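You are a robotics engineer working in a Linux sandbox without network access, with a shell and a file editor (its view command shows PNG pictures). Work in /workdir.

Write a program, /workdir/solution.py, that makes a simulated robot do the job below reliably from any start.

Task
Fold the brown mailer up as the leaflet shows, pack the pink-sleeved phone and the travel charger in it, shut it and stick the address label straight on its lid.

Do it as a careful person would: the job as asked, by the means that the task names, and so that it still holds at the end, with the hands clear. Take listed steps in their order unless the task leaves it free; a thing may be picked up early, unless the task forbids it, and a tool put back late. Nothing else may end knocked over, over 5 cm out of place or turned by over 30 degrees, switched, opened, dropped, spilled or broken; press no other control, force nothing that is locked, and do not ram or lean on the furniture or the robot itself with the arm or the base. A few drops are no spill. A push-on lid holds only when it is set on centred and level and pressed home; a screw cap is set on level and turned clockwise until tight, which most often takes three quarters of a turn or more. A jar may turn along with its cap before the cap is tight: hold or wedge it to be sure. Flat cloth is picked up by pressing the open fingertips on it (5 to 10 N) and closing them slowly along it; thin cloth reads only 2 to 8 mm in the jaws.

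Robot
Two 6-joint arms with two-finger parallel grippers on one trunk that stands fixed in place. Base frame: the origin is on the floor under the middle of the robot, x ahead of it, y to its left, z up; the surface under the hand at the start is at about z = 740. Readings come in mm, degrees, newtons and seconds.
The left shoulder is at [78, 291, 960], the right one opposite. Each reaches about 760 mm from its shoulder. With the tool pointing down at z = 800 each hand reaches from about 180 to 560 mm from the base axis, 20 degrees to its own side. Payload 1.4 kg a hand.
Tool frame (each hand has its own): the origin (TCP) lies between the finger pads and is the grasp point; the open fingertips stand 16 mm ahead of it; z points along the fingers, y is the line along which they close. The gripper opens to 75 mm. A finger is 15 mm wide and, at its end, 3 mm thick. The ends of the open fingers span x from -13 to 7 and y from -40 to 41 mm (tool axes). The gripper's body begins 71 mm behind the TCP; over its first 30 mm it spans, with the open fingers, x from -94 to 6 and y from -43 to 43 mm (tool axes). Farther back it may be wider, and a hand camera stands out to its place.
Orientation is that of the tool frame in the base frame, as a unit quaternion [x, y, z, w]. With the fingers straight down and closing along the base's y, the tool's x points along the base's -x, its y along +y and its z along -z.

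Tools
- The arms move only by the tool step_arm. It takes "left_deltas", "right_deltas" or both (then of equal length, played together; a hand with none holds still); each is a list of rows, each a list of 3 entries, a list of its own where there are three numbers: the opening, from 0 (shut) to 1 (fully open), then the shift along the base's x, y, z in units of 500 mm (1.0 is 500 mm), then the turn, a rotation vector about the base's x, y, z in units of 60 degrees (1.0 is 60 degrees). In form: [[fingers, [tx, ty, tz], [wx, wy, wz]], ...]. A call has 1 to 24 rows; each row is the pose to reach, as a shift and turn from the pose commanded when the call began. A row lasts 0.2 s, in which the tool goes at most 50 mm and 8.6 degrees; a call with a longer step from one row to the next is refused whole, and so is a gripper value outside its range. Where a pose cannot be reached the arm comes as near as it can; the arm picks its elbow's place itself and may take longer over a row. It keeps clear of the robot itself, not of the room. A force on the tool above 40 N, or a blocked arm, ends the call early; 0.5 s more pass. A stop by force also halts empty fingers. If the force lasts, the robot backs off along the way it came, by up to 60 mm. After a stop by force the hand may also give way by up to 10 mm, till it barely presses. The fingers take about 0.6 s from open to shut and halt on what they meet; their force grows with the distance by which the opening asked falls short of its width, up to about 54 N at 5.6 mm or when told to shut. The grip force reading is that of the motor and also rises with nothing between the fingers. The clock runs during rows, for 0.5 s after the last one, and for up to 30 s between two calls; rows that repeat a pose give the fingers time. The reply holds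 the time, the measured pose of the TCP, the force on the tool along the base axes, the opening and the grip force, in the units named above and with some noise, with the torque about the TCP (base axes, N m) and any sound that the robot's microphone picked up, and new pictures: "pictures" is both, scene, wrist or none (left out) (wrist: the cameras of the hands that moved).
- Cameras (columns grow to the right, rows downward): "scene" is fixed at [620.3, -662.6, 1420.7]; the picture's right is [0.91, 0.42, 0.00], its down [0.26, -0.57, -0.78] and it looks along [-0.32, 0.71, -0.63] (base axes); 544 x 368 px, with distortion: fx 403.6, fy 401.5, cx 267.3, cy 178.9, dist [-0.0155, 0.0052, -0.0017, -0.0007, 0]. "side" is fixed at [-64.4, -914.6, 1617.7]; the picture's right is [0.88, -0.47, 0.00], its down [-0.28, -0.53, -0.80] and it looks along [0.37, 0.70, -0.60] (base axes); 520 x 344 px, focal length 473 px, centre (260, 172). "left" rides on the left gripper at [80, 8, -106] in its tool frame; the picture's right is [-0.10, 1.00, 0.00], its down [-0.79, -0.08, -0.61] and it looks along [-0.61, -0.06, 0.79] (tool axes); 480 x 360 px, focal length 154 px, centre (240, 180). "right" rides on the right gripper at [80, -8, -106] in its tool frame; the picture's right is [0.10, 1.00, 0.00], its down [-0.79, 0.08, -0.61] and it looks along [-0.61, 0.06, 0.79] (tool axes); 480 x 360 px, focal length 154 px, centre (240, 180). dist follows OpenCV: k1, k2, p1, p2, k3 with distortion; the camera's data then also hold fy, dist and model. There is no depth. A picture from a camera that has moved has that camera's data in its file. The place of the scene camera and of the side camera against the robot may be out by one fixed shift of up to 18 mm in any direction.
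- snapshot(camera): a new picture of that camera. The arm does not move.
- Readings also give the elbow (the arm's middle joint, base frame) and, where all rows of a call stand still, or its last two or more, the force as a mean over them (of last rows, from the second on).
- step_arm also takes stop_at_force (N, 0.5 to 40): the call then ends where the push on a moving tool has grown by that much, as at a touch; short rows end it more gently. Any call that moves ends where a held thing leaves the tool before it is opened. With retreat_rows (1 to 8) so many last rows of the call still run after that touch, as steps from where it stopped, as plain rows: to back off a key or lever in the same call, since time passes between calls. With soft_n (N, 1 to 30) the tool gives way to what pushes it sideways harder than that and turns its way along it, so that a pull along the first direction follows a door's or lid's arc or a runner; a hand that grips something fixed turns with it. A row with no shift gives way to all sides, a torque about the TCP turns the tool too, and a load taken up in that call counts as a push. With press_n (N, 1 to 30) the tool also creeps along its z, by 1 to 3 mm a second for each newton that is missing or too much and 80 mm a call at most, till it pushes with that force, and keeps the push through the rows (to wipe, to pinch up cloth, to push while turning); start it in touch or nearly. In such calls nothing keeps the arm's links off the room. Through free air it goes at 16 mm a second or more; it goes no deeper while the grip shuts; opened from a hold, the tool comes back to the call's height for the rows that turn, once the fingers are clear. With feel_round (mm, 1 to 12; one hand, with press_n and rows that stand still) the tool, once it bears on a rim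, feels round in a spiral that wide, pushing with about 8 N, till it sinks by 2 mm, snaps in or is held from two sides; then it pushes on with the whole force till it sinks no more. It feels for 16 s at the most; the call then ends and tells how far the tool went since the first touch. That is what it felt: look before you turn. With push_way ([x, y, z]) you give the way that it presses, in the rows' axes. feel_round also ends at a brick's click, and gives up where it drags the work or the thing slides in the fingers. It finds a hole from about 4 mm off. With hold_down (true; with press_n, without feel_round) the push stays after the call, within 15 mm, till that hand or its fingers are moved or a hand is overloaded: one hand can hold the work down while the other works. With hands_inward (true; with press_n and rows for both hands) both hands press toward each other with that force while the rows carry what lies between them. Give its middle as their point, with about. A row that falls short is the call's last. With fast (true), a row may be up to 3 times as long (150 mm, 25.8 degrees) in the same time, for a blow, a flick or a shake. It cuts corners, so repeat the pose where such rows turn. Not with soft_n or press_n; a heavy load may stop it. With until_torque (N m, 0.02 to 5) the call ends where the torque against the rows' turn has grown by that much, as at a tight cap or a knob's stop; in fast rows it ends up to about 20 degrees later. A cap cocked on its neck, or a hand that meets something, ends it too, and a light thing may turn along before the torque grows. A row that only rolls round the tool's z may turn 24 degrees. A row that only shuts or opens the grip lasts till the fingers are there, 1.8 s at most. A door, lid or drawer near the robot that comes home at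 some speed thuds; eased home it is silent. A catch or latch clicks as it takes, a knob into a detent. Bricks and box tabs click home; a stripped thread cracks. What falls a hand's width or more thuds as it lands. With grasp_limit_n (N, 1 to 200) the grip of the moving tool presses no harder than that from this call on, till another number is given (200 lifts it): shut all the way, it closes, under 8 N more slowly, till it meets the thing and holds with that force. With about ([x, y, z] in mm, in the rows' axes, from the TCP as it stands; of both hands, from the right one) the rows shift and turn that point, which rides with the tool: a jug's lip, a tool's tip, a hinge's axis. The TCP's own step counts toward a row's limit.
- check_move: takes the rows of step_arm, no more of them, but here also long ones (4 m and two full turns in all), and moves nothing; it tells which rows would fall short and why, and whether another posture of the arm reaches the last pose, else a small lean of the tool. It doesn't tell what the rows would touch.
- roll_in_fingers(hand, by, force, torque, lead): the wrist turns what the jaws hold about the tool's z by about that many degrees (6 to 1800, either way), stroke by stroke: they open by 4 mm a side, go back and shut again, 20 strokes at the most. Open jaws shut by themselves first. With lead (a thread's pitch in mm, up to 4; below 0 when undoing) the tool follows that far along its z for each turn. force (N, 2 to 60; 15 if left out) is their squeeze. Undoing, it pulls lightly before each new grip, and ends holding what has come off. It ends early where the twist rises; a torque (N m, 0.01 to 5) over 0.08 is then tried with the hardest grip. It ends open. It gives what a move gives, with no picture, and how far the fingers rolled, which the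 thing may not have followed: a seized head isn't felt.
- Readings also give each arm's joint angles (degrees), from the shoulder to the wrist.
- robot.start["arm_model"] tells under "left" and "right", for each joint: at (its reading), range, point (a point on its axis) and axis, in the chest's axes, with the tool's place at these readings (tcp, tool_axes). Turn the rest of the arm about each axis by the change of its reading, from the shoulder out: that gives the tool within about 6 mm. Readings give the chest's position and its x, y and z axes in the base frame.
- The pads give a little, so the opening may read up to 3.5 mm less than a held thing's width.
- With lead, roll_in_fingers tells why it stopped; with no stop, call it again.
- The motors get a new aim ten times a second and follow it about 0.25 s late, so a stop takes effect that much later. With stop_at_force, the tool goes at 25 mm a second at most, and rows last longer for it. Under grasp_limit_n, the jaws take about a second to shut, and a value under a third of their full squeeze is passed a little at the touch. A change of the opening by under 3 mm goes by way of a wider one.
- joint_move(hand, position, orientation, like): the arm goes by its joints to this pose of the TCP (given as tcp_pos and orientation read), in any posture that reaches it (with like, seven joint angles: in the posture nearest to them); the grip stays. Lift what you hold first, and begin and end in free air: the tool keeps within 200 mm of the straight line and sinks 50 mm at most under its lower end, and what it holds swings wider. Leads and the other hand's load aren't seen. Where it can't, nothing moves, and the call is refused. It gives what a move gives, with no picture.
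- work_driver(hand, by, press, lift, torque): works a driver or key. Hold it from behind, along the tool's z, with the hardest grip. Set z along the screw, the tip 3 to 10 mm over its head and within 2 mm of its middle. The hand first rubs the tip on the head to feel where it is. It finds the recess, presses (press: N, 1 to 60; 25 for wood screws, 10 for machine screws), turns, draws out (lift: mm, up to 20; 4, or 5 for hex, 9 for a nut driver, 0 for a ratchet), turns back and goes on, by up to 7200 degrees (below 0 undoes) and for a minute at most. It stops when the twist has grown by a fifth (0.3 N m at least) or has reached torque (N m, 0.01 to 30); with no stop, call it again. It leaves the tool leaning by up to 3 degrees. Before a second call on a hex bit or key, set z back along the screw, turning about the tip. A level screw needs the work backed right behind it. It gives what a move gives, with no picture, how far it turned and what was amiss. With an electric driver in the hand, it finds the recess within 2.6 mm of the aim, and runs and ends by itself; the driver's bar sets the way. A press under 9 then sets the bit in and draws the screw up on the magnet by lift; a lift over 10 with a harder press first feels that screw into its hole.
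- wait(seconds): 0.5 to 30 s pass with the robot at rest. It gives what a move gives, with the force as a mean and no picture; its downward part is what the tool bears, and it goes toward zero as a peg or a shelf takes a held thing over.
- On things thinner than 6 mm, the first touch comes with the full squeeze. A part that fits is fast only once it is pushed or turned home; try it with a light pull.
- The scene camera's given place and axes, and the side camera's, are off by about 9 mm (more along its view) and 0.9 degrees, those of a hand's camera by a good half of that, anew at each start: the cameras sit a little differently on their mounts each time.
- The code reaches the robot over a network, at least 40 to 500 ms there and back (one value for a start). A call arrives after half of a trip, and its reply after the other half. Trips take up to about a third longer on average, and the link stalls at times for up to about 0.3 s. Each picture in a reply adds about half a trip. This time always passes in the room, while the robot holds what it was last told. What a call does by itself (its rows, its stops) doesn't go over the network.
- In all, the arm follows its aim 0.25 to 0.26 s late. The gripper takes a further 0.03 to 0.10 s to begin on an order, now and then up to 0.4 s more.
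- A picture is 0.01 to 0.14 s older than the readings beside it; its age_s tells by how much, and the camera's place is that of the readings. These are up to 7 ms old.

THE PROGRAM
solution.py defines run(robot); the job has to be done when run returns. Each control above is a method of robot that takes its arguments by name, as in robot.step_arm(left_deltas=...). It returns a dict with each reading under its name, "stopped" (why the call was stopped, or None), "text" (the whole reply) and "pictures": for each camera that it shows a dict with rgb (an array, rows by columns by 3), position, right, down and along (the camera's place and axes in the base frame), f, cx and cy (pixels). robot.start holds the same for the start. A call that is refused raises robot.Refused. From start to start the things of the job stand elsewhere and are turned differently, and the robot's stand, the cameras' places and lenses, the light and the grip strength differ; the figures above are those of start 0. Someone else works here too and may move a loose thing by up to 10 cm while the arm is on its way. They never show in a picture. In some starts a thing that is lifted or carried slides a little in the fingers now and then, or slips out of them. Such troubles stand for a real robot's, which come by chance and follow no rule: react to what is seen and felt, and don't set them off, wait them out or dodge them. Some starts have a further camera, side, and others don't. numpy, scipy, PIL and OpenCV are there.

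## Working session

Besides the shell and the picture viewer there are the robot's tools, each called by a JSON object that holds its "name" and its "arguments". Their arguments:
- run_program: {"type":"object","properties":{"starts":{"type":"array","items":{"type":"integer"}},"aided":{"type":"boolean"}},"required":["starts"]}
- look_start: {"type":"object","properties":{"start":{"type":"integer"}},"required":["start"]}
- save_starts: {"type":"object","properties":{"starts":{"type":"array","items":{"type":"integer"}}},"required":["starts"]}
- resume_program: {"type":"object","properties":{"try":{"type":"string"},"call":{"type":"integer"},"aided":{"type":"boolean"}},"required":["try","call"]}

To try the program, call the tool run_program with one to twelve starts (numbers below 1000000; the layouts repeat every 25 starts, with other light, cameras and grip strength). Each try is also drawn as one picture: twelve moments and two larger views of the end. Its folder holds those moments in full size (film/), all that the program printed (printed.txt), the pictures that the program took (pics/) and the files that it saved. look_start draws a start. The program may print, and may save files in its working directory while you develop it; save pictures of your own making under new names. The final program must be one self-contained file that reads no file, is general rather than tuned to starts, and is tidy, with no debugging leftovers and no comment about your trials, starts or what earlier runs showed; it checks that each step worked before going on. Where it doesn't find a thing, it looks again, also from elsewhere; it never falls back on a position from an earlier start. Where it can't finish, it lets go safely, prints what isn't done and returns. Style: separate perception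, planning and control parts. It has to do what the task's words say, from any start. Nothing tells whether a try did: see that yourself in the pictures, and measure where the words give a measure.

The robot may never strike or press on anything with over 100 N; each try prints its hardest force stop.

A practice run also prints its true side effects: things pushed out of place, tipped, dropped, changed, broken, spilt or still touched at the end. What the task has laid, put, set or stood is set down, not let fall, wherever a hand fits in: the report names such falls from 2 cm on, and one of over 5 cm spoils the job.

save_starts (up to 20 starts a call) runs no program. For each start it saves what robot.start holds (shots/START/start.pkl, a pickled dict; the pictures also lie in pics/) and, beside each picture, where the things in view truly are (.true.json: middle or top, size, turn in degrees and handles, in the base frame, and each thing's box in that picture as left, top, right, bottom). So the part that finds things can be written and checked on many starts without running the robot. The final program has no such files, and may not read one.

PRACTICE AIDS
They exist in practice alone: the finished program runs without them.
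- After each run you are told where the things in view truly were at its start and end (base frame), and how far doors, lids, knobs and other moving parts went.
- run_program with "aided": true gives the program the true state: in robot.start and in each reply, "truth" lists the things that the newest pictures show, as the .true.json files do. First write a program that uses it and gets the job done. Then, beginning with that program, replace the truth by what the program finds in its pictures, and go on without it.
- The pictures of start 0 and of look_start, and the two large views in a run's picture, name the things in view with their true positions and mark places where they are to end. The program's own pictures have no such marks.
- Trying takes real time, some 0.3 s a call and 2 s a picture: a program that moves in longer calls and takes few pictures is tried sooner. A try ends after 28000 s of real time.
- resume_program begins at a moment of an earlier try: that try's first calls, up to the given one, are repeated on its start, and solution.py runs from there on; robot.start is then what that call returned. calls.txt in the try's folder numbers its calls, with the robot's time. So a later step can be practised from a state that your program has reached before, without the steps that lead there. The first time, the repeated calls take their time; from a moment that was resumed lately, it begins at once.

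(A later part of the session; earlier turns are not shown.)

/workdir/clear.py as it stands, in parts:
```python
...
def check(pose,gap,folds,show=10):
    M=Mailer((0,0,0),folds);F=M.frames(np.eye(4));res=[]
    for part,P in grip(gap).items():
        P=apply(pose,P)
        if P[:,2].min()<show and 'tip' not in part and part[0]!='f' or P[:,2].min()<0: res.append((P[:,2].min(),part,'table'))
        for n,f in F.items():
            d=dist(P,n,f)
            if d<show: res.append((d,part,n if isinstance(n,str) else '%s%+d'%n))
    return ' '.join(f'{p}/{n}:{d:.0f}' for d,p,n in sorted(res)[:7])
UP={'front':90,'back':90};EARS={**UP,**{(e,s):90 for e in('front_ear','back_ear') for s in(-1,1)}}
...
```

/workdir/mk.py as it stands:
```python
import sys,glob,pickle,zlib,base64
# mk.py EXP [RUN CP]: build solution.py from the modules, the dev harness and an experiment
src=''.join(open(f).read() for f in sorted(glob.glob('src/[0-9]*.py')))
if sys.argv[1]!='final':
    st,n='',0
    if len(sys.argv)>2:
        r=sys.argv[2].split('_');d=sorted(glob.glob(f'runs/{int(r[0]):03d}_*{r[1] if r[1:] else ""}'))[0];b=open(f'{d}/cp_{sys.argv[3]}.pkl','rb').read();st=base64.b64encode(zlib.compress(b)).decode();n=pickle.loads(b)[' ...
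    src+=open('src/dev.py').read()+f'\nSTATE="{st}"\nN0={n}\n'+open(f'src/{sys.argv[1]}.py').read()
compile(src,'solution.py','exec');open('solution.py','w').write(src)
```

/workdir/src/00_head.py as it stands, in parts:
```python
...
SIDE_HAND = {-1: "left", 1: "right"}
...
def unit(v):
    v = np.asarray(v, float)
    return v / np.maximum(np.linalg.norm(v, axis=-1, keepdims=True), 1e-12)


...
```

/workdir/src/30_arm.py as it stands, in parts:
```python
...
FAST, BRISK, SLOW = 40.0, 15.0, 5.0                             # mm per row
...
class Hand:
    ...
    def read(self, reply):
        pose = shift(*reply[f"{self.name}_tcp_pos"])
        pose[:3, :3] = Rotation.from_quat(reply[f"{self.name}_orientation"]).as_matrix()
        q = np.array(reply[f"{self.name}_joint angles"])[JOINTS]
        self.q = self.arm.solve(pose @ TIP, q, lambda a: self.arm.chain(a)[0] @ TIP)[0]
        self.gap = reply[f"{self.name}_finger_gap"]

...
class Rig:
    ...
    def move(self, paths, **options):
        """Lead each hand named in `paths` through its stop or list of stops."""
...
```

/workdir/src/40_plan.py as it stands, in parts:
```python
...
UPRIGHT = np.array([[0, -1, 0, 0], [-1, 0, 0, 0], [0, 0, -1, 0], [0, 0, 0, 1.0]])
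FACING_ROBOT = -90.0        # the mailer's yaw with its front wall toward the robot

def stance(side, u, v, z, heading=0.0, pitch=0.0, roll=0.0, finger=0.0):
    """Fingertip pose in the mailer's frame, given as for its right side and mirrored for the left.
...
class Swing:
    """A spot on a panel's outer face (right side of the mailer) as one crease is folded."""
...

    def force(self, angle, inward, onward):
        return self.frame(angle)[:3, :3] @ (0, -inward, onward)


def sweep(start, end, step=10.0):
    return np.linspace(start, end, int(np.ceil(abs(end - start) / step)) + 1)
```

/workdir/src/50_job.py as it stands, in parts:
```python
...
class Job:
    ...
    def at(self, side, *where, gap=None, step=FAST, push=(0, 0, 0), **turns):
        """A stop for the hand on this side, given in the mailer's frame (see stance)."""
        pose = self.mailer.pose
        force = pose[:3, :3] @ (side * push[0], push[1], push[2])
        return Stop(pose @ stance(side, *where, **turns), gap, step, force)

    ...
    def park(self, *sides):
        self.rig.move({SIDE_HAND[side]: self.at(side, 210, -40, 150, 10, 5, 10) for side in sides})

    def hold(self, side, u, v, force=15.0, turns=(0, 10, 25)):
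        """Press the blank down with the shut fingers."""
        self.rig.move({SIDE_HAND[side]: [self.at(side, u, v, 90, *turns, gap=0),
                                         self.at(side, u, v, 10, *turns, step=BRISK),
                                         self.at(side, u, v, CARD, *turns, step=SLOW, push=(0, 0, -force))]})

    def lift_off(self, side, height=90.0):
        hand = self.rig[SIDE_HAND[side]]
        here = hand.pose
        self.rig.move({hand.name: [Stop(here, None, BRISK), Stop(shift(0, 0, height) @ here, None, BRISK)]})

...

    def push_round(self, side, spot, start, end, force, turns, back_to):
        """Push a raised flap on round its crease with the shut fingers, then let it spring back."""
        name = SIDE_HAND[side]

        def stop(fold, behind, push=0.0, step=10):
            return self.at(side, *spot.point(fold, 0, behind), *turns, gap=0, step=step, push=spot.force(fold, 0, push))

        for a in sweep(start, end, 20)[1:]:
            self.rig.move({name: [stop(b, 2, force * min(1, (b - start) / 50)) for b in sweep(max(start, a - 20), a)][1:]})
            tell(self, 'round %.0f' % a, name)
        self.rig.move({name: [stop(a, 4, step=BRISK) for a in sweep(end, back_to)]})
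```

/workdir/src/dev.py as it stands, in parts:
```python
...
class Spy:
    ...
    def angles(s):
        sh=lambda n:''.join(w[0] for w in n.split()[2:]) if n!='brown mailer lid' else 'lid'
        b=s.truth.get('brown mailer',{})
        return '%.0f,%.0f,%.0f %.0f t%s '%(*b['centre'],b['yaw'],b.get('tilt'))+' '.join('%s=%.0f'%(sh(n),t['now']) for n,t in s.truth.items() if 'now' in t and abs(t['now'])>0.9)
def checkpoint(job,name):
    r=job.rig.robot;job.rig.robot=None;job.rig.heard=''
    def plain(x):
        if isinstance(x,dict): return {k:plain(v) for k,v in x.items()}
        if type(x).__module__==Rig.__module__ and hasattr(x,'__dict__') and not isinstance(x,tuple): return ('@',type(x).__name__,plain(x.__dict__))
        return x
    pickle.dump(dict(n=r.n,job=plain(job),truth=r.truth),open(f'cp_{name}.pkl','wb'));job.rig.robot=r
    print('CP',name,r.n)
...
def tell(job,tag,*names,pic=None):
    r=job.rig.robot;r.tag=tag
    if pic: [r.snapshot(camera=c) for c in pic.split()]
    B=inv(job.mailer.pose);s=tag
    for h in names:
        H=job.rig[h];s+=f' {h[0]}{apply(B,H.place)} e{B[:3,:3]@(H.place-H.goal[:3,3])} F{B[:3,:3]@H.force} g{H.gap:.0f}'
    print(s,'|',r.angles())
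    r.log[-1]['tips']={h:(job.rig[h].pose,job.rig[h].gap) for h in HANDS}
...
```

{"name": "resume_program", "arguments": {"try": "031_start2", "call": 55, "aided": true}}

```text
start 2: the program ran to its end; ended at 240 s after 53 calls; force stops 1, the hardest at 40 N; side effects: post box is still touched; picture: runs/033_start2/film.png
truly, at the start (base frame, mm): brown mailer middle [395.0, -31.0, 741.0], turned -90.0 degrees; pink-sleeved phone middle [289.0, 353.0, 748.0], turned 93.0 degrees; brown mailer inside top [399.0, -31.0, 743.0], turned -90.0 degrees; travel charger middle [466.0, 368.0, 749.0], turned -29.0 degrees; address label middle [326.0, -352.0, 815.0], turned -87.0 degrees; brown mailer front wall middle [310.0, -31.0, 741.0], turned to 0.0 degrees (shut 90.0, open 0.0); brown mailer right front ear middle [311.0, -151.0, 741.0], turned to -0.0 degrees (shut 90.0, open 0.0); brown mailer right outer wall middle [396.0, -159.0, 741.0], turned to -0.0 degrees (shut 90.0, open 0.0); brown mailer right wall top middle [396.0, -191.0, 741.0], turned to 0.0 degrees (shut 90.0, open 0.0); brown mailer left front ear middle [311.0, 88.0, 741.0], turned to -0.0 degrees (shut 90.0, open 0.0); brown mailer right inner wall middle [396.0, -223.0, 741.0], turned to 0.0 degrees (shut 90.0, open 0.0); brown mailer back wall middle [481.0, -31.0, 741.0], turned to -0.0 degrees (shut 90.0, open 0.0); brown mailer left inner wall middle [395.0, 161.0, 741.0], turned to 0.0 degrees (shut 90.0, open 0.0); brown mailer right back ear middle [480.0, -151.0, 741.0], turned to 0.0 degrees (shut 90.0, open 0.0); brown mailer left wall top middle [395.0, 129.0, 741.0], turned to 0.0 degrees (shut 90.0, open 0.0); brown mailer left outer wall middle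 [395.0, 96.0, 741.0], turned to -0.0 degrees (shut 90.0, open 0.0)
truly, at the end (base frame, mm): brown mailer middle [408.0, -29.0, 741.0], turned -96.0 degrees; pink-sleeved phone middle [289.0, 353.0, 748.0], turned 93.0 degrees; brown mailer inside top [412.0, -30.0, 743.0], turned -96.0 degrees; travel charger middle [466.0, 368.0, 749.0], turned -29.0 degrees; address label middle [326.0, -352.0, 815.0], turned -87.0 degrees; brown mailer right outer wall middle [394.0, -156.0, 742.0], turned to 0.1 degrees (shut 90.0, open 0.0); brown mailer left front ear middle [342.0, 97.0, 759.0], turned to 20.7 degrees (shut 90.0, open 0.0); brown mailer right back ear middle [477.0, -157.0, 750.0], turned to 0.1 degrees (shut 90.0, open 0.0); brown mailer front wall middle [325.0, -20.0, 751.0], turned to 19.8 degrees (shut 90.0, open 0.0); brown mailer right wall top middle [391.0, -188.0, 742.0], turned to -0.7 degrees (shut 90.0, open 0.0); brown mailer back wall middle [492.0, -38.0, 750.0], turned to 17.8 degrees (shut 90.0, open 0.0); brown mailer right front ear middle [313.0, -139.0, 751.0], turned to 0.0 degrees (shut 90.0, open 0.0); brown mailer right inner wall middle [387.0, -220.0, 742.0], turned to 0.6 degrees (shut 90.0, open 0.0); brown mailer left outer wall middle [422.0, 97.0, 742.0], turned to 0.2 degrees (shut 90.0, open 0.0); brown mailer left wall top middle [425.0, 130.0, 742.0], turned to -0.1 degrees (shut 90.0, open 0.0); brown mailer right lid wing middle [560.0, -155.0, 775.0], turned to 0.1 degrees (shut 90.0, open 0.0)
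truly, parts that move: brown mailer front wall turns from 90 (shut) to 0 (open) degrees: 0 at the start, 0 to 41.7 on the way, 19.8 at the end; brown mailer right front ear turns from 90 (shut) to 0 (open) degrees: -0 at the start, -0 to -0 on the way, 0 at the end; brown mailer right outer wall turns from 90 (shut) to 0 (open) degrees: -0 at the start, -0 to 0.1 on the way, 0.1 at the end; brown mailer right wall top turns from 90 (shut) to 0 (open) degrees: 0 at the start, -0.7 to 0 on the way, -0.7 at the end; brown mailer left front ear turns from 90 (shut) to 0 (open) degrees: -0 at the start, -0 to 26 on the way, 20.7 at the end; brown mailer right inner wall turns from 90 (shut) to 0 (open) degrees: 0 at the start, 0 to 0.8 on the way, 0.6 at the end; brown mailer back wall turns from 90 (shut) to 0 (open) degrees: -0 at the start, -0 to 52.4 on the way, 17.8 at the end; brown mailer left inner wall turns from 90 (shut) to 0 (open) degrees: 0 at the start, 0 to 0 on the way, -0 at the end
 -90 t0 fw=14 lfe=26 bw=16 lbe=26 llw=17 lid=-1
round 117 l[-118.1  -11.6  108.3] e[ -1.1 -14.9  -5.4] F[-0.1  0.2  0. ] g0 | 396,-31,742 -90 t0 fw=14 lfe=26 bw=16 lbe=26 llw=17 lid=-1
round 135 l[-119.9  -40.7   85.3] e[ -2.9 -11.9  -6.4] F[ 0.3  0.2 -0.2] g0 | 396,-31,742 -90 t0 fw=14 lfe=26 bw=16 lbe=26 llw=17 lid=-1
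round 153 l[-122.3  -63.8   54.1] e[ -5.3 -11.3  -6.9] F[ 0.8  0.4 -0.6] g0 | 396,-31,742 -90 t0 fw=14 lfe=26 bw=16 lbe=26 llw=17 lid=-1
round 171 l[-122.   -72.8   17.6] e[-5.  -7.3 -6.8] F[-0.5 -0.1  0.8] g0 | 396,-31,742 -90 t0 fw=14 lfe=17 bw=16 lbe=26 llw=17 lid=-1
rest l[-166.2   91.5  120.7] e[ 0.8  2.1 -1. ] F[-0.1  0.2  0.1] g0 | 396,-31,742 -90 t0 fw=14 lfe=17 bw=16 lbe=26 llw=17 lid=-1
CP back 99
hold r[64.4 13.2  1.9] e[-0.6 -6.8 -1.1] F[  0.4   0.1 -24.4] g0 | 396,-31,741 -90 t0 fw=14 lfe=20 bw=16 lbe=26 llw=17 lid=-1
round 30 l[ -78.3 -112.7   14. ] e[ -0.3 -14.5  -7.3] F[-0.2  3.5  1.4] g0 | 396,-31,741 -90 t0 fw=21 lfe=20 bw=16 lbe=26 llw=17 lid=-1
round 50 l[ -79.4 -107.    26. ] e[ -1.4 -18.   -8.2] F[ 0.9  7.  -0.1] g0 | 396,-31,741 -90 t0 fw=35 lfe=20 bw=16 lbe=26 llw=17 lid=-1
round 69 l[ -80.6 -102.5   30.8] e[ -2.6 -26.5 -12.4] F[ 0.9  9.8 -1.1] g0 | 397,-31,741 -90 t0 fw=42 lfe=20 bw=16 lbe=26 llw=17 lid=-1
round 89 l[ -81.4 -102.9   30.6] e[ -3.4 -42.1 -16.9] F[ 1.9 13.5 -6. ] g0 | 397,-31,741 -91 t0 fw=42 lfe=20 bw=16 lbe=26 llw=17 lid=-1
  #108 step_arm stopped in row 4 (right hand): the force on the tool passed its limit at 40 N (the readings are from after the stop); the commanded pose is now the measured one
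 File "solution.py", line 866, in run
    try: experiment(restore(spy) if STATE else Job(spy),spy)
         ~~~~~~~~~~^^^^^^^^^^^^^^^^^^^^^^^^^^^^^^^^^^^^^^^^^
  File "solution.py", line 888, in experiment
    job.push_round(-1,W,10,168,4.5,T,75);job.lift_off(-1);tell(job,'rest',h,pic=h)
    ~~~~~~~~~~~~~~^^^^^^^^^^^^^^^^^^^^^^
  File "solution.py", line 815, in push_round
    self.rig.move({name: [stop(b, 2, force * min(1, (b - start) / 50)) for b in sweep(max(start, a - 20), a)][1:]})
    ~~~~~~~~~~~~~^^^^^^^^^^^^^^^^^^^^^^^^^^^^^^^^^^^^^^^^^^^^^^^^^^^^^^^^^^^^^^^^^^^^^^^^^^^^^^^^^^^^^^^^^^^^^^^^^^
  File "solution.py", line 616, in move
    raise Trouble(reply["stopped"] or "a hand fell short of its goal")
<run_path>.Trouble: stopped in row 4 (right hand): the force on the tool passed its limit at 40 N (the readings are from after the stop); the commanded pose is now the measured one

calls 108 real 125
```

```bash
cd /workdir; cut -c1-170 runs/033_start2/printed.txt | head -32; ls runs/033_start2/pics runs/033_start2/film
```

```text
floor l[-132.9   77.6    3.8] e[-0.9 -2.6  1.3] F[ 0.3  0.3 -3.3] g45 | 395,-31,741 -90 t0 fw=14 lfe=26
edge l[-123.9   77.9    4.8] e[ 0.6 -2.3  2.3] F[ 6.3  0.7 -3.7] g45 | 395,-31,741 -90 t0 fw=14 lfe=26
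lifted l[-122.    78.1   17.8] e[ 0.1 -2.1 -2.5] F[6.1 0.2 0.1] g45 | 395,-31,741 -90 t0 fw=14 lfe=26 lbe=16
lifted l[-113.1   78.1   35.7] e[-2.3 -2.2 -3.8] F[ 5.4 -0.2 -1.6] g45 | 395,-31,741 -90 t0 fw=14 lfe=26 lbe=38
rest l[-136.5   78.3   25.8] e[-0.3 -1.9 -1. ] F[-0.   0.1  0.5] g45 | 395,-31,741 -90 t0 fw=14 lfe=26 lbe=16
under l[-122.    82.    15.6] e[-3.5  2.2 -0.9] F[ 1.  -0.2 -0.8] g30 | 396,-31,741 -90 t0 fw=14 lfe=26 lbe=18
in l[-99.3  80.5  18.2] e[-5.2  0.6 -3.4] F[ 1.2  0.1 -0. ] g30 | 396,-31,741 -90 t0 fw=14 lfe=26 lbe=40
pinch l[-103.6   79.6   12.6] e[ 0.8  0.9 -0.4] F[-0.3 -0.   0.8] g2 | 396,-31,741 -90 t0 fw=14 lfe=26 lbe=49
crank 12 l[-103.3   76.7   17. ] e[ 1.2  0.9 -0.3] F[-0.5  0.1  1.4] g2 | 396,-31,741 -90 t0 fw=14 lfe=26 bw=12 lbe=49
crank 24 l[-103.9   72.4   19.8] e[ 0.6  0.3 -1.1] F[-0.6 -0.1  2. ] g2 | 396,-31,741 -90 t0 fw=14 lfe=26 bw=23 lbe=49
crank 36 l[-103.8   68.4   22.3] e[ 0.6  0.7 -1.5] F[-1.1 -0.8  2.4] g2 | 396,-31,741 -90 t0 fw=14 lfe=26 bw=35 lbe=49
crank 48 l[-103.5   62.6   23.5] e[ 1.  -0.2 -2.2] F[-3.1 -2.9  5.1] g2 | 395,-31,741 -90 t0 fw=14 lfe=26 bw=47 lbe=49
rest l[-132.7   56.4   58.3] e[-0.3 -1.4 -1.3] F[-0.5 -0.6  0.3] g30 | 395,-31,741 -90 t0 fw=14 lfe=26 bw=18 lbe=26
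CP b 75
behind l[-125.2  182.6   21.4] e[-8.2  3.2 -1.1] F[ 2.1  1.  -0.6] g0 | 396,-31,741 -90 t0 fw=14 lfe=26 bw=18 lbe=26 llw=-1
round 34 l[-126.9  163.3   60.7] e[-9.9  1.9 -7.3] F[ 1.6 -0.4  0.8] g0 | 396,-31,741 -90 t0 fw=14 lfe=26 bw=31 lbe=26 llw=10 lid=2
round 53 l[-124.4  132.8   90.7] e[-7.4 -1.2 -7.8] F[ 0.8 -1.3  2.3] g0 | 396,-31,741 -90 t0 fw=14 lfe=26 bw=44 lbe=26 llw=24 lid=5
round 72 l[-120.5   98.4  111. ] e[-3.5  0.3 -7.4] F[ 0.1 -1.8  2.3] g0 | 396,-31,741 -90 t0 fw=14 lfe=26 bw=52 lbe=26 llw=43 lid=6
round 91 l[-117.8   44.7  120.2] e[ -0.8 -13.2  -5.4] F[-0.2 -0.2  1.5] g0 | 396,-31,741 -90 t0 fw=14 lfe=26 bw=15 lbe=26 llw=43 lid=6
round 110 l[-118.6    3.4  114.1] e[ -1.6 -13.9  -5.2] F[0.2 0.1 0. ] g0 | 396,-31,741 -90 t0 fw=14 lfe=26 bw=15 lbe=26 llw=43 lid=6
rest l[-117.7  148.6   85.4] e[-0.7  0.5 -0. ] F[-0.  -0.3  0. ] g0 | 396,-31,741 -90 t0 fw=14 lfe=26 bw=15 lbe=26 llw=17 lid=-1
CP c 87
round 63 l[-115.4  113.   110.2] e[ 1.6 -3.  -0.3] F[-0.3 -0.1  0.7] g0 | 396,-31,742 -90 t0 fw=14 lfe=26 bw=16 lbe=26 llw=17 lid=-1
round 81 l[-117.3   70.8  122.7] e[-0.3 -8.6 -0.8] F[ 0.2 -0.3 -0.1] g0 | 396,-31,742 -90 t0 fw=14 lfe=26 bw=16 lbe=26 llw=17 lid=-1
round 99 l[-117.5   26.7  120.8] e[ -0.5 -13.8  -3.8] F[ 0.  -0.2  0.1] g0 | 396,-31,742 -90 t0 fw=14 lfe=26 bw=16 lbe=26 llw=17 lid=-1
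round 117 l[-118.1  -11.6  108.3] e[ -1.1 -14.9  -5.4] F[-0.1  0.2  0. ] g0 | 396,-31,742 -90 t0 fw=14 lfe=26 bw=16 lbe=26 llw=17 lid=-1
round 135 l[-119.9  -40.7   85.3] e[ -2.9 -11.9  -6.4] F[ 0.3  0.2 -0.2] g0 | 396,-31,742 -90 t0 fw=14 lfe=26 bw=16 lbe=26 llw=17 lid=-1
round 153 l[-122.3  -63.8   54.1] e[ -5.3 -11.3  -6.9] F[ 0.8  0.4 -0.6] g0 | 396,-31,742 -90 t0 fw=14 lfe=26 bw=16 lbe=26 llw=17 lid=-1
round 171 l[-122.   -72.8   17.6] e[-5.  -7.3 -6.8] F[-0.5 -0.1  0.8] g0 | 396,-31,742 -90 t0 fw=14 lfe=17 bw=16 lbe=26 llw=17 lid=-1
rest l[-166.2   91.5  120.7] e[ 0.8  2.1 -1. ] F[-0.1  0.2  0.1] g0 | 396,-31,742 -90 t0 fw=14 lfe=17 bw=16 lbe=26 llw=17 lid=-1
CP back 99
hold r[64.4 13.2  1.9] e[-0.6 -6.8 -1.1] F[  0.4   0.1 -24.4] g0 | 396,-31,741 -90 t0 fw=14 lfe=20 bw=16 lbe=26 llw=17 lid=-1
runs/033_start2/film:
00_107s.png
01_115s.png
02_133s.png
03_142s.png
04_151s.png
05_160s.png
06_179s.png
07_189s.png
08_201s.png
09_212s.png
10_240s.png
11_240s.png

runs/033_start2/pics:
083_left.json
083_left.png
092_left.json
092_left.png
094_left.json
094_left.png
101_left.json
101_left.png
104_left.json
104_left.png
112_left.json
112_left.png
128_left.json
128_left.png
135_left.json
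135_left.png
```

View /workdir/runs/033_start2/film.png

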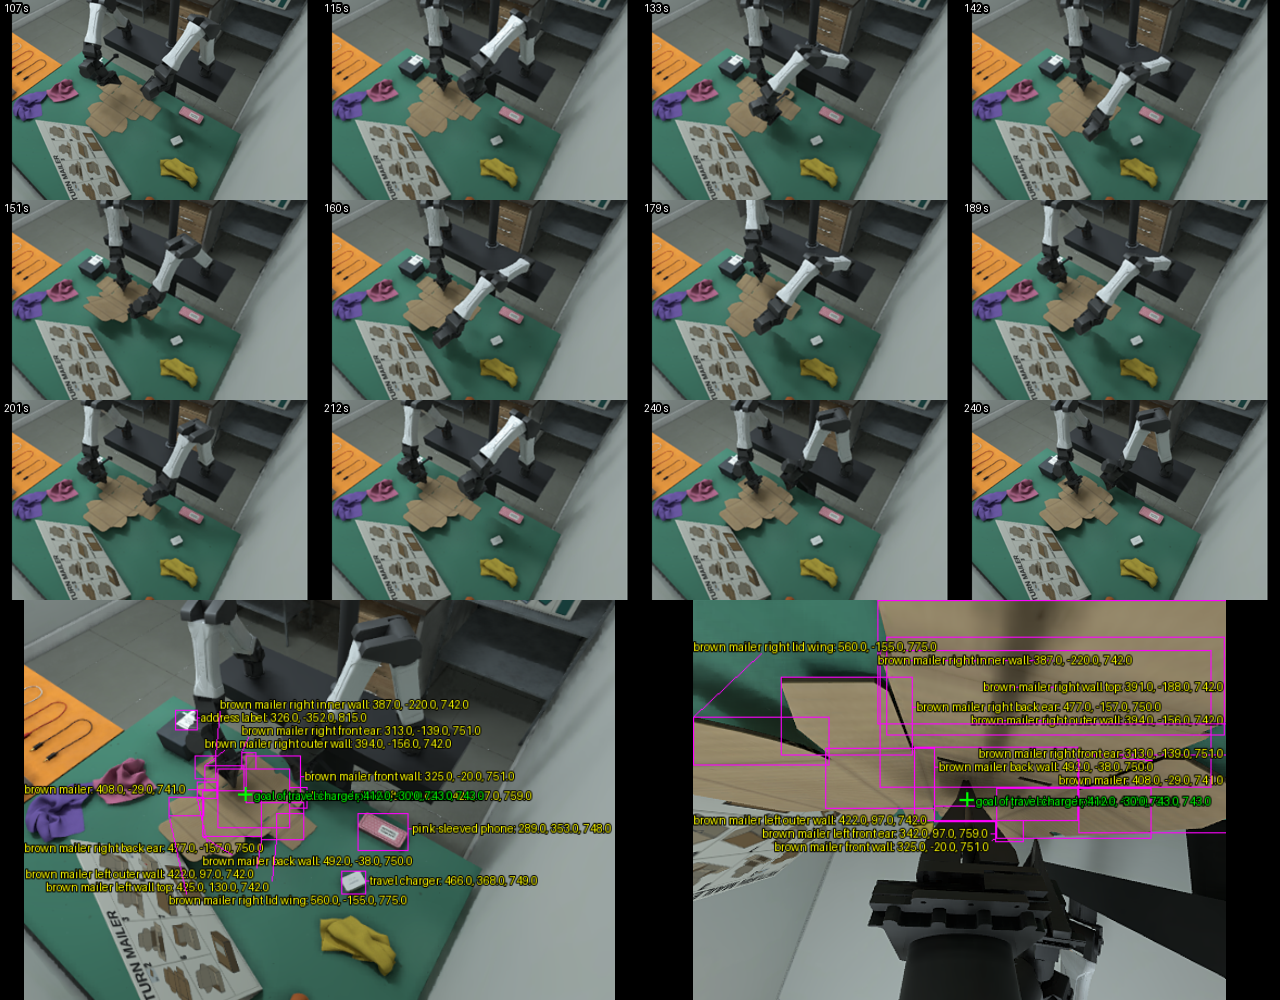

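```bash
cd /workdir; python3 - <<'E'
s=open('src/40_plan.py').read()
s=s.replace('''    def force(self, angle, inward, onward):''','''    def behind(self, angle, turns, depth, clear=0.0):
        """Where the shut fingertips are when they reach `depth` past this spot of an edge and bear on the panel."""
        frame, axis = self.frame(angle), -stance(1, 0, 0, 0, *turns)[:3, 2]
        normal = frame[:3, 2]
        axis = unit(axis - min(0, axis @ normal) * normal)
        return frame[:3, 3] - depth * axis - (FINGER + clear) * unit(normal - (normal @ axis) * axis)

    def force(self, angle, inward, onward):''')
s=s.replace('''FACING_ROBOT =''','''FINGER = 4.0                # half the thickness of the shut fingertips
FACING_ROBOT =''')
open('src/40_plan.py','w').write(s)
s=open('src/50_job.py').read()
i=s.index('    def push_round')
s=s[:i]+'''    def push_round(self, side, edge, depth, angles, force, turns, back_to, inward=0.0):
        """Push a raised flap on round its crease with the shut fingers, then let it spring back."""
        hand = self.rig[SIDE_HAND[side]]
        rest = angles[0]

        def stop(fold, push=0.0, clear=0.0, step=10):
            way = edge.frame(fold)[:3, 2]
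            point = edge.behind(fold, turns(fold), depth, clear)
            along = unit(point - edge.frame(fold)[:3, 3] - way * (way @ (point - edge.frame(fold)[:3, 3])))
            grip = inward * max(0, way @ -stance(1, 0, 0, 0, *turns(fold))[:3, 2])
            return self.at(side, *point, *turns(fold), gap=0, step=step, push=push * (way + grip * along))

        for start, end in zip(angles, angles[1:]):
            self.rig.move({hand.name: [stop(a, force * min(1, (a - rest) / 20)) for a in sweep(start, end, 8)[1:]]})
            way = unit(self.at(side, 0, 0, 0, push=edge.frame(end)[:3, 2]).push)
            felt, lag = hand.force @ way, (hand.goal[:3, 3] - hand.place) @ way
            tell(self, 'round %.0f ff %.1f felt %.1f lag %.0f' % (end, force, felt, lag), hand.name)
            if end - rest >= 20:
                force = float(np.clip(force + lag / 5, 0.7 * force, 1.6 * force))
        self.rig.move({hand.name: [stop(a, force * max(0, (a - back_to) / (end - back_to)) ** 1.5, step=BRISK) for a in sweep(end, back_to)]})
'''
s=s.replace("""    def hold(self, side, u, v, force=15.0, turns=(0, 10, 25)):""","""    def hold(self, side, u, v, force=15.0, turns=(0, 10, 25), gap=0):""").replace("self.at(side, u, v, 90, *turns, gap=0),","self.at(side, u, v, 90, *turns, gap=gap),")
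open('src/50_job.py','w').write(s)
E
cat > src/x12.py <<'E'
def experiment(job,r):
    G=job.rig;h='left'
    W=Swing('lid',87,35,'back');T=(0,5,50)
    p=W.behind(18,T,20,5)
    G.move({h:[job.at(-1,165,90,60,*T,gap=0),job.at(-1,165,p[1],p[2]+12,*T,gap=0),job.at(-1,125,p[1],p[2],*T,step=BRISK),job.at(-1,*p,*T,step=10)]});tell(job,'behind',h,pic=h)
    job.push_round(-1,W,20,[18,30,45,60,75,90,105],2.5,lambda a:T,45,1.0);tell(job,'rest',h,pic=h)
    job.lift_off(1);job.hold(1,150,20,25,(0,10,25));checkpoint(job,'c')
    job.push_round(-1,W,20,[45,75,105,120,135,150,160,170],3.5,lambda a:T,80);tell(job,'rest',h,pic=h)
    G.move({h:job.at(-1,*(W.behind(80,T,20,10)+(80,0,0)),*T)});tell(job,'rest',h,pic=h)
    job.park(-1);job.lift_off(1);checkpoint(job,'back')
    job.hold(1,65,20,25,(90,38,-10));tell(job,'hold','right',pic='left')
    W=Swing('front',-70,58,'front');T=(90,35,-25)
    p=W.behind(14,T,10,0)
    G.move({h:[job.at(-1,70,-135,60,*T,gap=0),job.at(-1,p[0],p[1]-10,p[2],*T,step=BRISK),job.at(-1,*p,*T,step=SLOW,push=(0,2,0))]});tell(job,'behind',h)
    job.push_round(-1,W,10,[14,25,40,55,70,85,100,115,130,145,158,168],4.5,lambda a:T,75,1.5);job.lift_off(-1);tell(job,'rest',h,pic=h)
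    checkpoint(job,'front')
E
cat > t7.py <<'E'
exec(open('clear.py').read())
W=Swing('lid',87,35,'back');T=(0,5,50)
for a in (18,30,45,60,90,120,150,170):
    p=W.behind(a,T,20);print(a,p,check(stance(1,*p,*T),0,{'back':a,('wing',1):30,('back_ear',1):20*(a<100),'front':14}))
W=Swing('front',-70,58,'front');T=(90,35,-25)
for a in (14,30,45,60,90,120,150,170):
    p=W.behind(a,T,10);print(a,p,check(stance(1,*p,*T),0,{'back':90,'front':a}))
E
python3 t7.py; python3 mk.py x12 33 b
```

```text
18 [ 74.1 148.   13.2] body/wing+1:0 f+1/lid:0 f+1/wing+1:0 f-1/wing+1:0 f-1/lid:3 tip+1/lid:7
30 [ 73.9 141.3  31.5] body/wing+1:0 f+1/lid:0 f+1/wing+1:0 f-1/wing+1:0 f-1/lid:3 tip+1/lid:6 tip-1/lid:9
45 [ 73.4 127.6  51.7] body/wing+1:0 f+1/lid:0 f+1/wing+1:0 f-1/wing+1:0 f-1/lid:2 tip+1/lid:5 tip-1/lid:7
60 [ 72.9 109.1  67.4] body/wing+1:0 f+1/lid:0 f+1/wing+1:0 f-1/wing+1:1 f-1/lid:1 tip+1/lid:3 tip-1/lid:5
90 [71.9 63.1 81.9] f+1/lid:0 f+1/wing+1:0 f-1/lid:0 tip+1/lid:0 f-1/wing+1:1 tip-1/lid:1 body/wing+1:3
120 [71.1 20.8 74.4] tip-1/lid:0 tip+1/lid:0 f-1/lid:2 f+1/lid:3 f-1/wing+1:4 f+1/wing+1:6 tip-1/wing+1:8
150 [ 69.  -13.9  48.5] tip-1/lid:0 tip+1/lid:2 f-1/lid:4 f+1/lid:7 f-1/wing+1:8
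170 [ 67.5 -30.1  22.3] tip-1/lid:1 tip+1/lid:3 f-1/lid:6 f+1/lid:9
14 [  66.4 -111.5    4. ] f-1/front:0 tip-1/front:0 tip+1/front:1 f+1/front:3
30 [  65.8 -106.3   19.4] f-1/front:0 tip-1/front:0 tip+1/front:1 f+1/front:3
45 [ 65.3 -97.6  31.8] f-1/front:0 tip-1/front:0 tip+1/front:1 f+1/front:3
60 [ 64.8 -86.   41.6] f-1/front:0 tip-1/front:0 tip+1/front:1 f+1/front:3
90 [ 64.3 -62.   51.3] tip-1/front:1 tip+1/front:4 f-1/front:4 f+1/front:8
120 [ 62.3 -35.5  48.9] tip-1/front:1 tip+1/front:3 f-1/front:8
150 [60.  -9.1 35.2] tip-1/front:2 tip+1/front:2
170 [61.2  4.4 17.8] tip+1/front:2 tip-1/front:5 f+1/front:9 f-1/front:10
resume 033_start2 75
```

```bash
cd /workdir; cat > t7.py <<'E'
exec(open('clear.py').read())
for x,T,d in ((70,(0,5,50),16),(50,(0,-10,50),16),(35,(0,-15,50),16)):
  W=Swing('lid',87,x,'back');print(x,T)
  for a,wg in ((18,45),(30,45),(45,38),(60,30),(75,25),(90,20)):
    p=W.behind(a,T,d);print(a,p,' '.join(w for w in check(stance(1,*p,*T),0,{'back':a,('wing',1):wg,('back_ear',1):20*(a<100),'front':14},20).replace('[:7]','').split() if w[0] in 'bcm'))
E
sed -i 's/sorted(res)\[:7\]/sorted(res)[:30]/' clear.py; python3 t7.py
```

```text
70 (0, 5, 50)
18 [ 77.2 181.1  26.6] body/wing+1:8
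30 [ 76.9 171.4  51.6] body/wing+1:8
45 [ 76.5 152.2  79. ] body/wing+1:9
60 [ 76.  126.4 100.3] body/wing+1:12
75 [ 75.4  95.9 114.1] body/wing+1:16
90 [ 74.9  62.9 119.5] body/wing+1:18
50 (0, -10, 50)
18 [ 76.9 159.8  20.5] body/wing+1:2 body/table:17
30 [ 76.5 151.6  41.6] body/wing+1:1
45 [ 76.  135.4  64.7] body/wing+1:1
60 [ 75.4 113.7  82.8] body/wing+1:5
75 [74.9 88.  94.5] body/wing+1:12
90 [74.7 62.  99.4] 
35 (0, -15, 50)
18 [ 76.7 144.7  16. ] body/wing+1:0 body/table:4
30 [ 76.3 137.8  34.2] body/wing+1:0
45 [ 75.8 123.9  54.2] body/wing+1:0
60 [ 75.3 105.3  69.8] body/wing+1:0 body/lid:19
75 [74.7 83.2 80.1] body/wing+1:8 body/lid:19
90 [74.6 62.  84.5] 
```

```bash
cd /workdir; python3 - <<'E'
s=open('src/x12.py').read()
s=s.replace("W=Swing('lid',87,35,'back');T=(0,5,50)\n    p=W.behind(18,T,20,5)","W=Swing('lid',87,66,'back');T=(0,5,50)\n    p=W.behind(18,T,16,5)")
s=s.replace("job.push_round(-1,W,20,[18,30,45,60,75,90,105],2.5,","job.push_round(-1,W,16,[18,30,45,60,75,90,105],2.2,")
s=s.replace("job.at(-1,165,90,60,*T,gap=0),job.at(-1,165,p[1],p[2]+12,*T,gap=0),job.at(-1,125,p[1],p[2],*T,step=BRISK)","job.at(-1,175,90,60,*T,gap=0),job.at(-1,175,p[1],p[2]+12,*T,gap=0),job.at(-1,135,p[1],p[2],*T,step=BRISK)")
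s=s.replace("job.push_round(-1,W,20,[45,75,105,120,135,150,160,170],3.5,","job.push_round(-1,W,16,[45,75,105,120,135,150,160,170],2.8,")
open('src/x12.py','w').write(s)
E
python3 mk.py x12 33 b
```

```text
resume 033_start2 75
```

{"name": "resume_program", "arguments": {"try": "033_start2", "call": 75, "aided": true}}

```text
start 2: the program ran to its end; ended at 255 s after 44 calls; force stops 0; side effects: post box right side is still touched; picture: runs/034_start2/film.png
truly, at the start (base frame, mm): brown mailer middle [395.0, -31.0, 741.0], turned -90.0 degrees; pink-sleeved phone middle [289.0, 353.0, 748.0], turned 93.0 degrees; brown mailer inside top [399.0, -31.0, 743.0], turned -90.0 degrees; travel charger middle [466.0, 368.0, 749.0], turned -29.0 degrees; address label middle [326.0, -352.0, 815.0], turned -87.0 degrees; brown mailer front wall middle [310.0, -31.0, 741.0], turned to 0.0 degrees (shut 90.0, open 0.0); brown mailer right front ear middle [311.0, -151.0, 741.0], turned to -0.0 degrees (shut 90.0, open 0.0); brown mailer right outer wall middle [396.0, -159.0, 741.0], turned to -0.0 degrees (shut 90.0, open 0.0); brown mailer right wall top middle [396.0, -191.0, 741.0], turned to 0.0 degrees (shut 90.0, open 0.0); brown mailer left front ear middle [311.0, 88.0, 741.0], turned to -0.0 degrees (shut 90.0, open 0.0); brown mailer right inner wall middle [396.0, -223.0, 741.0], turned to 0.0 degrees (shut 90.0, open 0.0); brown mailer back wall middle [481.0, -31.0, 741.0], turned to -0.0 degrees (shut 90.0, open 0.0); brown mailer left inner wall middle [395.0, 161.0, 741.0], turned to 0.0 degrees (shut 90.0, open 0.0); brown mailer right back ear middle [480.0, -151.0, 741.0], turned to 0.0 degrees (shut 90.0, open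 0.0); brown mailer left wall top middle [395.0, 129.0, 741.0], turned to 0.0 degrees (shut 90.0, open 0.0); brown mailer left outer wall middle [395.0, 96.0, 741.0], turned to -0.0 degrees (shut 90.0, open 0.0)
truly, at the end (base frame, mm): brown mailer middle [406.0, 17.0, 742.0], turned -84.0 degrees; pink-sleeved phone middle [289.0, 353.0, 748.0], turned 93.0 degrees; brown mailer inside top [410.0, 18.0, 743.0], turned -84.0 degrees; travel charger middle [466.0, 368.0, 749.0], turned -29.0 degrees; address label middle [326.0, -352.0, 815.0], turned -87.0 degrees; brown mailer right outer wall middle [419.0, -109.0, 741.0], turned to 0.2 degrees (shut 90.0, open 0.0); brown mailer right wall top middle [422.0, -142.0, 741.0], turned to 1.0 degrees (shut 90.0, open 0.0); brown mailer right inner wall middle [425.0, -173.0, 742.0], turned to -0.0 degrees (shut 90.0, open 0.0); brown mailer right back ear middle [479.0, -95.0, 769.0], turned to -1.1 degrees (shut 90.0, open 0.0); brown mailer right front ear middle [335.0, -110.0, 749.0], turned to 1.1 degrees (shut 90.0, open 0.0); brown mailer right lid wing middle [472.0, -85.0, 854.0], turned to 1.3 degrees (shut 90.0, open 0.0); brown mailer tuck flap middle [447.0, 21.0, 932.0], turned to 0.8 degrees (shut 90.0, open 0.0); brown mailer back wall middle [467.0, 24.0, 771.0], turned to 80.5 degrees (shut 90.0, open 0.0); brown mailer front wall middle [322.0, 9.0, 750.0], turned to 15.8 degrees (shut 90.0, open 0.0); brown mailer lid middle [462.0, 23.0, 853.0], turned to 19.6 degrees (shut 90.0, open 0.0); brown mailer left front ear middle [313.0, 127.0, 758.0], turned to 19.4 degrees (shut 90.0, open 0.0)
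truly, parts that move: brown mailer front wall turns from 90 (shut) to 0 (open) degrees: 0 at the start, 0 to 15.8 on the way, 15.8 at the end; brown mailer right front ear turns from 90 (shut) to 0 (open) degrees: -0 at the start, -0 to 1.3 on the way, 1.1 at the end; brown mailer right outer wall turns from 90 (shut) to 0 (open) degrees: -0 at the start, -0.2 to 2.3 on the way, 0.2 at the end; brown mailer right wall top turns from 90 (shut) to 0 (open) degrees: 0 at the start, 0 to 2.2 on the way, 1 at the end; brown mailer left front ear turns from 90 (shut) to 0 (open) degrees: -0 at the start, -0 to 26 on the way, 19.4 at the end; brown mailer right inner wall turns from 90 (shut) to 0 (open) degrees: 0 at the start, 0 to 0 on the way, -0 at the end; brown mailer back wall turns from 90 (shut) to 0 (open) degrees: -0 at the start, -0 to 95.5 on the way, 80.5 at the end; brown mailer left inner wall turns from 90 (shut) to 0 (open) degrees: 0 at the start, 0 to 1.4 on the way, 1.3 at the end
05.1    8.5] e[2.3 6.4 4.5] F[ 1.   2.1 -1.6] g0 | 405,17,742 -84 t0 fw=14 rfe=1 rwt=1 lfe=19 bw=80 liw=1 rbe=-1 lwt=1 lbe=-3 llw=19 lid=20 rlw=1 tf=-1
round 25 ff 4.5 felt 0.2 lag -27 l[-47.5 -90.2  35.9] e[18.5 18.1 21.1] F[ 0.6  1.2 -0.3] g0 | 405,17,742 -84 t0 fw=16 rfe=1 rwt=1 lfe=19 bw=80 liw=1 rbe=-1 lwt=1 lbe=-3 llw=19 lid=20 rlw=1 tf=-1
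round 40 ff 4.5 felt 0.1 lag -48 l[-41.7 -68.1  63.4] e[23.7 32.8 35.4] F[ 0.2  0.8 -0.5] g0 | 405,17,742 -84 t0 fw=16 rfe=1 rwt=1 lfe=19 bw=80 liw=1 rbe=-1 lwt=1 lbe=-3 llw=19 lid=20 rlw=1 tf=-1
round 55 ff 3.1 felt -0.1 lag -31 l[-52.9 -67.5  60.5] e[12.  22.7 21.8] F[ 1.1  1.6 -2.5] g0 | 405,17,742 -84 t0 fw=16 rfe=1 rwt=1 lfe=19 bw=80 liw=1 rbe=-1 lwt=1 lbe=-3 llw=19 lid=20 rlw=1 tf=-1
round 70 ff 2.2 felt 0.4 lag -21 l[-57.2 -61.6  61.2] e[ 7.5 17.  15.1] F[ 0.9  1.2 -2.4] g0 | 405,17,742 -84 t0 fw=16 rfe=1 rwt=1 lfe=19 bw=80 liw=1 rbe=-1 lwt=1 lbe=-3 llw=19 lid=20 rlw=1 tf=-1
round 85 ff 1.5 felt -0.2 lag -11 l[-61.9 -55.8  57.9] e[ 2.5 10.5  7.4] F[-0.2 -0.3  0.4] g0 | 405,17,742 -84 t0 fw=16 rfe=1 rwt=1 lfe=19 bw=80 liw=1 rbe=-1 lwt=1 lbe=-3 llw=19 lid=20 rlw=1 tf=-1
round 100 ff 1.1 felt 0.5 lag -5 l[-62.6 -47.8  55.5] e[1.2 5.4 3.7] F[ 0.2  0.5 -0.3] g0 | 405,17,742 -84 t0 fw=16 rfe=1 rwt=1 lfe=19 bw=80 liw=1 rbe=-1 lwt=1 lbe=-3 llw=19 lid=20 rlw=1 tf=-1
round 115 ff 0.8 felt -0.9 lag -2 l[-61.9 -36.8  51.4] e[0.8 3.1 1.2] F[-0.6 -0.4  1.4] g0 | 405,17,742 -84 t0 fw=16 rfe=1 rwt=1 lfe=19 bw=80 liw=1 rbe=-1 lwt=1 lbe=-3 llw=19 lid=20 rlw=1 tf=-1
round 130 ff 0.5 felt -0.9 lag -2 l[-61.9 -25.5  44.2] e[-0.6  1.1 -1.5] F[-0.3 -0.5  0.8] g0 | 405,17,742 -84 t0 fw=16 rfe=1 rwt=1 lfe=19 bw=80 liw=1 rbe=-1 lwt=1 lbe=-3 llw=19 lid=20 rlw=1 tf=-1
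round 145 ff 0.4 felt 0.6 lag -1 l[-59.1 -13.3  36.9] e[ 1.   0.1 -1.5] F[ 0.3  0.4 -0.5] g0 | 405,17,742 -84 t0 fw=16 rfe=1 rwt=1 lfe=19 bw=80 liw=1 rbe=-1 lwt=1 lbe=-3 llw=19 lid=20 rlw=1 tf=-1
round 158 ff 0.3 felt 1.1 lag -1 l[-60.8  -3.4  27.7] e[-0.6 -0.6 -1.5] F[ 0.5  0.3 -1. ] g0 | 405,17,742 -84 t0 fw=16 rfe=1 rwt=1 lfe=19 bw=80 liw=1 rbe=-1 lwt=1 lbe=-3 llw=19 lid=20 rlw=1 tf=-1
round 168 ff 0.2 felt 1.2 lag -0 l[-60.9   3.4  19.5] e[ 0.1 -0.  -0.4] F[ 0.6  0.6 -1.1] g0 | 406,17,742 -84 t0 fw=16 rfe=1 rwt=1 lfe=19 bw=80 liw=1 rbe=-1 lwt=1 lbe=-3 llw=19 lid=20 rlw=1 tf=-1
rest l[-66.2 -75.1 139.7] e[-0.3  0.9  2.1] F[ 0.   0.1 -0.3] g0 | 406,17,742 -84 t0 fw=16 rfe=1 rwt=1 lfe=19 bw=80 liw=1 rbe=-1 lwt=1 lbe=-3 llw=19 lid=20 rlw=1
CP front 119
calls 119 real 108
```

```bash
cd /workdir; cut -c1-190 runs/034_start2/printed.txt | head -22 | sed 's/fw=14 //; s/lfe=26 //'
```

```text
behind l[-111.6  181.3    3.5] e[-31.3   2.3 -18.3] F[ 5.7 -0.3 -0.7] g0 | 396,-32,741 -90 t0 bw=18 lbe=26 llw=-5
round 30 ff 2.2 felt 1.2 lag 1 l[-85.2 170.6  49.4] e[-8.3  2.7 -0.2] F[ 2.4 -1.1  0.8] g0 | 399,-33,741 -92 t0 bw=20 lbe=26 llw=53
round 45 ff 2.2 felt 1.9 lag 3 l[-84.1 149.3  71.5] e[-7.6 -0.  -4.7] F[ 2.7 -1.7  0.9] g0 | 399,-33,741 -92 t0 bw=36 lbe=26 llw=50 lid=3
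round 60 ff 2.9 felt 2.6 lag 4 l[-85.6 125.3  90.5] e[-9.6  0.9 -6.4] F[ 3.2 -2.7  0.5] g0 | 399,-33,741 -92 t0 bw=52 lbe=26 llw=43 lid=6
round 75 ff 3.7 felt 3.1 lag -6 l[-80.2  87.1 103.8] e[-4.8 -7.8 -6.4] F[ 1.5 -2.8  1.5] g0 | 399,-33,741 -92 t0 bw=77 lbe=26 llw=27 lid=6
round 90 ff 2.6 felt 2.5 lag -1 l[-81.5  61.8 108.3] e[-6.6 -1.1 -7.2] F[ 1.6 -2.5  0.4] g0 | 399,-33,741 -92 t0 bw=90 lbe=26 llw=27 lid=6
round 105 ff 2.3 felt 5.5 lag 21 l[-81.4  53.8 112. ] e[-6.7 21.5 -0.9] F[ 1.1 -5.5 -0.8] g0 | 399,-33,741 -92 t0 bw=96 lbe=26 llw=27 lid=4 tf=-3
rest l[-77.  149.2  77.4] e[-0.5 -0.2  1.2] F[ 0.  -0.2 -0. ] g0 | 399,-33,741 -92 t0 bw=53 lbe=26 llw=27 lid=2 tf=-1
CP c 88
round 75 ff 2.8 felt 1.3 lag -10 l[-72.8  83.9 109.4] e[  2.6 -11.   -0.9] F[-0.3 -1.1  0.8] g0 | 398,-34,746 -92 t2 rfe=1 row=2 rwt=1 bw=80 lbe=26 llw=26 lid=2 tf=-1
round 105 ff 2.0 felt 1.8 lag 1 l[-74.9  33.7 111.5] e[-0.2  1.4 -1.4] F[ 0.1 -1.8 -0.1] g0 | 398,-34,744 -92 t1 rfe=1 row=1 rwt=1 bw=80 low=-5 lbe=26 llw=26 lid=6 tf=-1
round 120 ff 2.2 felt 1.9 lag -0 l[-73.8   4.1 103.2] e[ 0.4  0.1 -0.2] F[-0.3 -1.9 -0.6] g0 | 398,-34,744 -92 t2 rfe=1 row=1 rwt=2 bw=80 low=-7 lbe=15 llw=26 lid=8 tf=-1
round 135 ff 2.2 felt 2.0 lag -1 l[-74.1 -23.   86.8] e[-0.5 -1.7 -0.3] F[-0.1 -1.5 -1.4] g0 | 398,-34,743 -92 t1 rfe=1 rwt=2 bw=80 rbe=-1 low=-3 lbe=4 llw=26 lid=8 tf=-1
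round 150 ff 1.9 felt 3.6 lag 7 l[-72.4 -35.7  69.5] e[0.2 6.5 4.6] F[ 1.  -1.6 -3.2] g0 | 398,-34,741 -92 t0 rfe=1 rwt=2 bw=80 rbe=-4 lbe=-3 llw=26 lid=16 tf=-1
round 160 ff 3.0 felt 3.0 lag -4 l[-73.2 -59.   44.7] e[-1.3 -5.8 -2.6] F[ 0.2 -0.6 -3. ] g0 | 398,-34,741 -92 t0 rfe=1 rwt=2 lfe=21 bw=80 rbe=-9 lbe=-3 llw=23 lid=37 tf=-1
round 170 ff 2.1 felt 3.3 lag 4 l[-70.  -63.   31.9] e[ 1.3 -1.6  4.1] F[ 0.5 -0.1 -3.4] g0 | 398,-34,741 -92 t0 rfe=1 rwt=2 lfe=10 bw=80 rbe=-12 lbe=-3 llw=15 lid=44 tf=-1
rest l[-75.7  84.3 113.2] e[-0.4 -0.1  0.3] F[ 0.2  0.  -0.3] g0 | 398,-34,742 -92 t0 rfe=1 rwt=2 lfe=10 bw=83 rbe=-1 lbe=-3 llw=19 lid=21 tf=-1
rest l[-155.4   92.9  111. ] e[-2.  -1.6  1.4] F[ 0.9  0.5 -0.4] g0 | 398,-34,742 -92 t0 rfe=1 rwt=2 lfe=10 bw=83 liw=1 rbe=-1 lwt=1 lbe=-3 llw=19 lid=21 tf=-1
CP back 101
hold r[66.5 12.7  1.8] e[ 1.5 -7.3 -1.2] F[ -0.3   0.4 -25.7] g0 | 405,17,742 -84 t0 rfe=1 rwt=1 lfe=19 bw=80 liw=1 rbe=-1 lwt=1 lbe=-3 llw=19 lid=20 rlw=1 tf=-1
behind l[ -64.2 -105.1    8.5] e[2.3 6.4 4.5] F[ 1.   2.1 -1.6] g0 | 405,17,742 -84 t0 rfe=1 rwt=1 lfe=19 bw=80 liw=1 rbe=-1 lwt=1 lbe=-3 llw=19 lid=20 rlw=1 tf=-1
round 25 ff 4.5 felt 0.2 lag -27 l[-47.5 -90.2  35.9] e[18.5 18.1 21.1] F[ 0.6  1.2 -0.3] g0 | 405,17,742 -84 t0 fw=16 rfe=1 rwt=1 lfe=19 bw=80 liw=1 rbe=-1 lwt=1 lbe=-3 llw=19 lid=20 rlw=1 
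```

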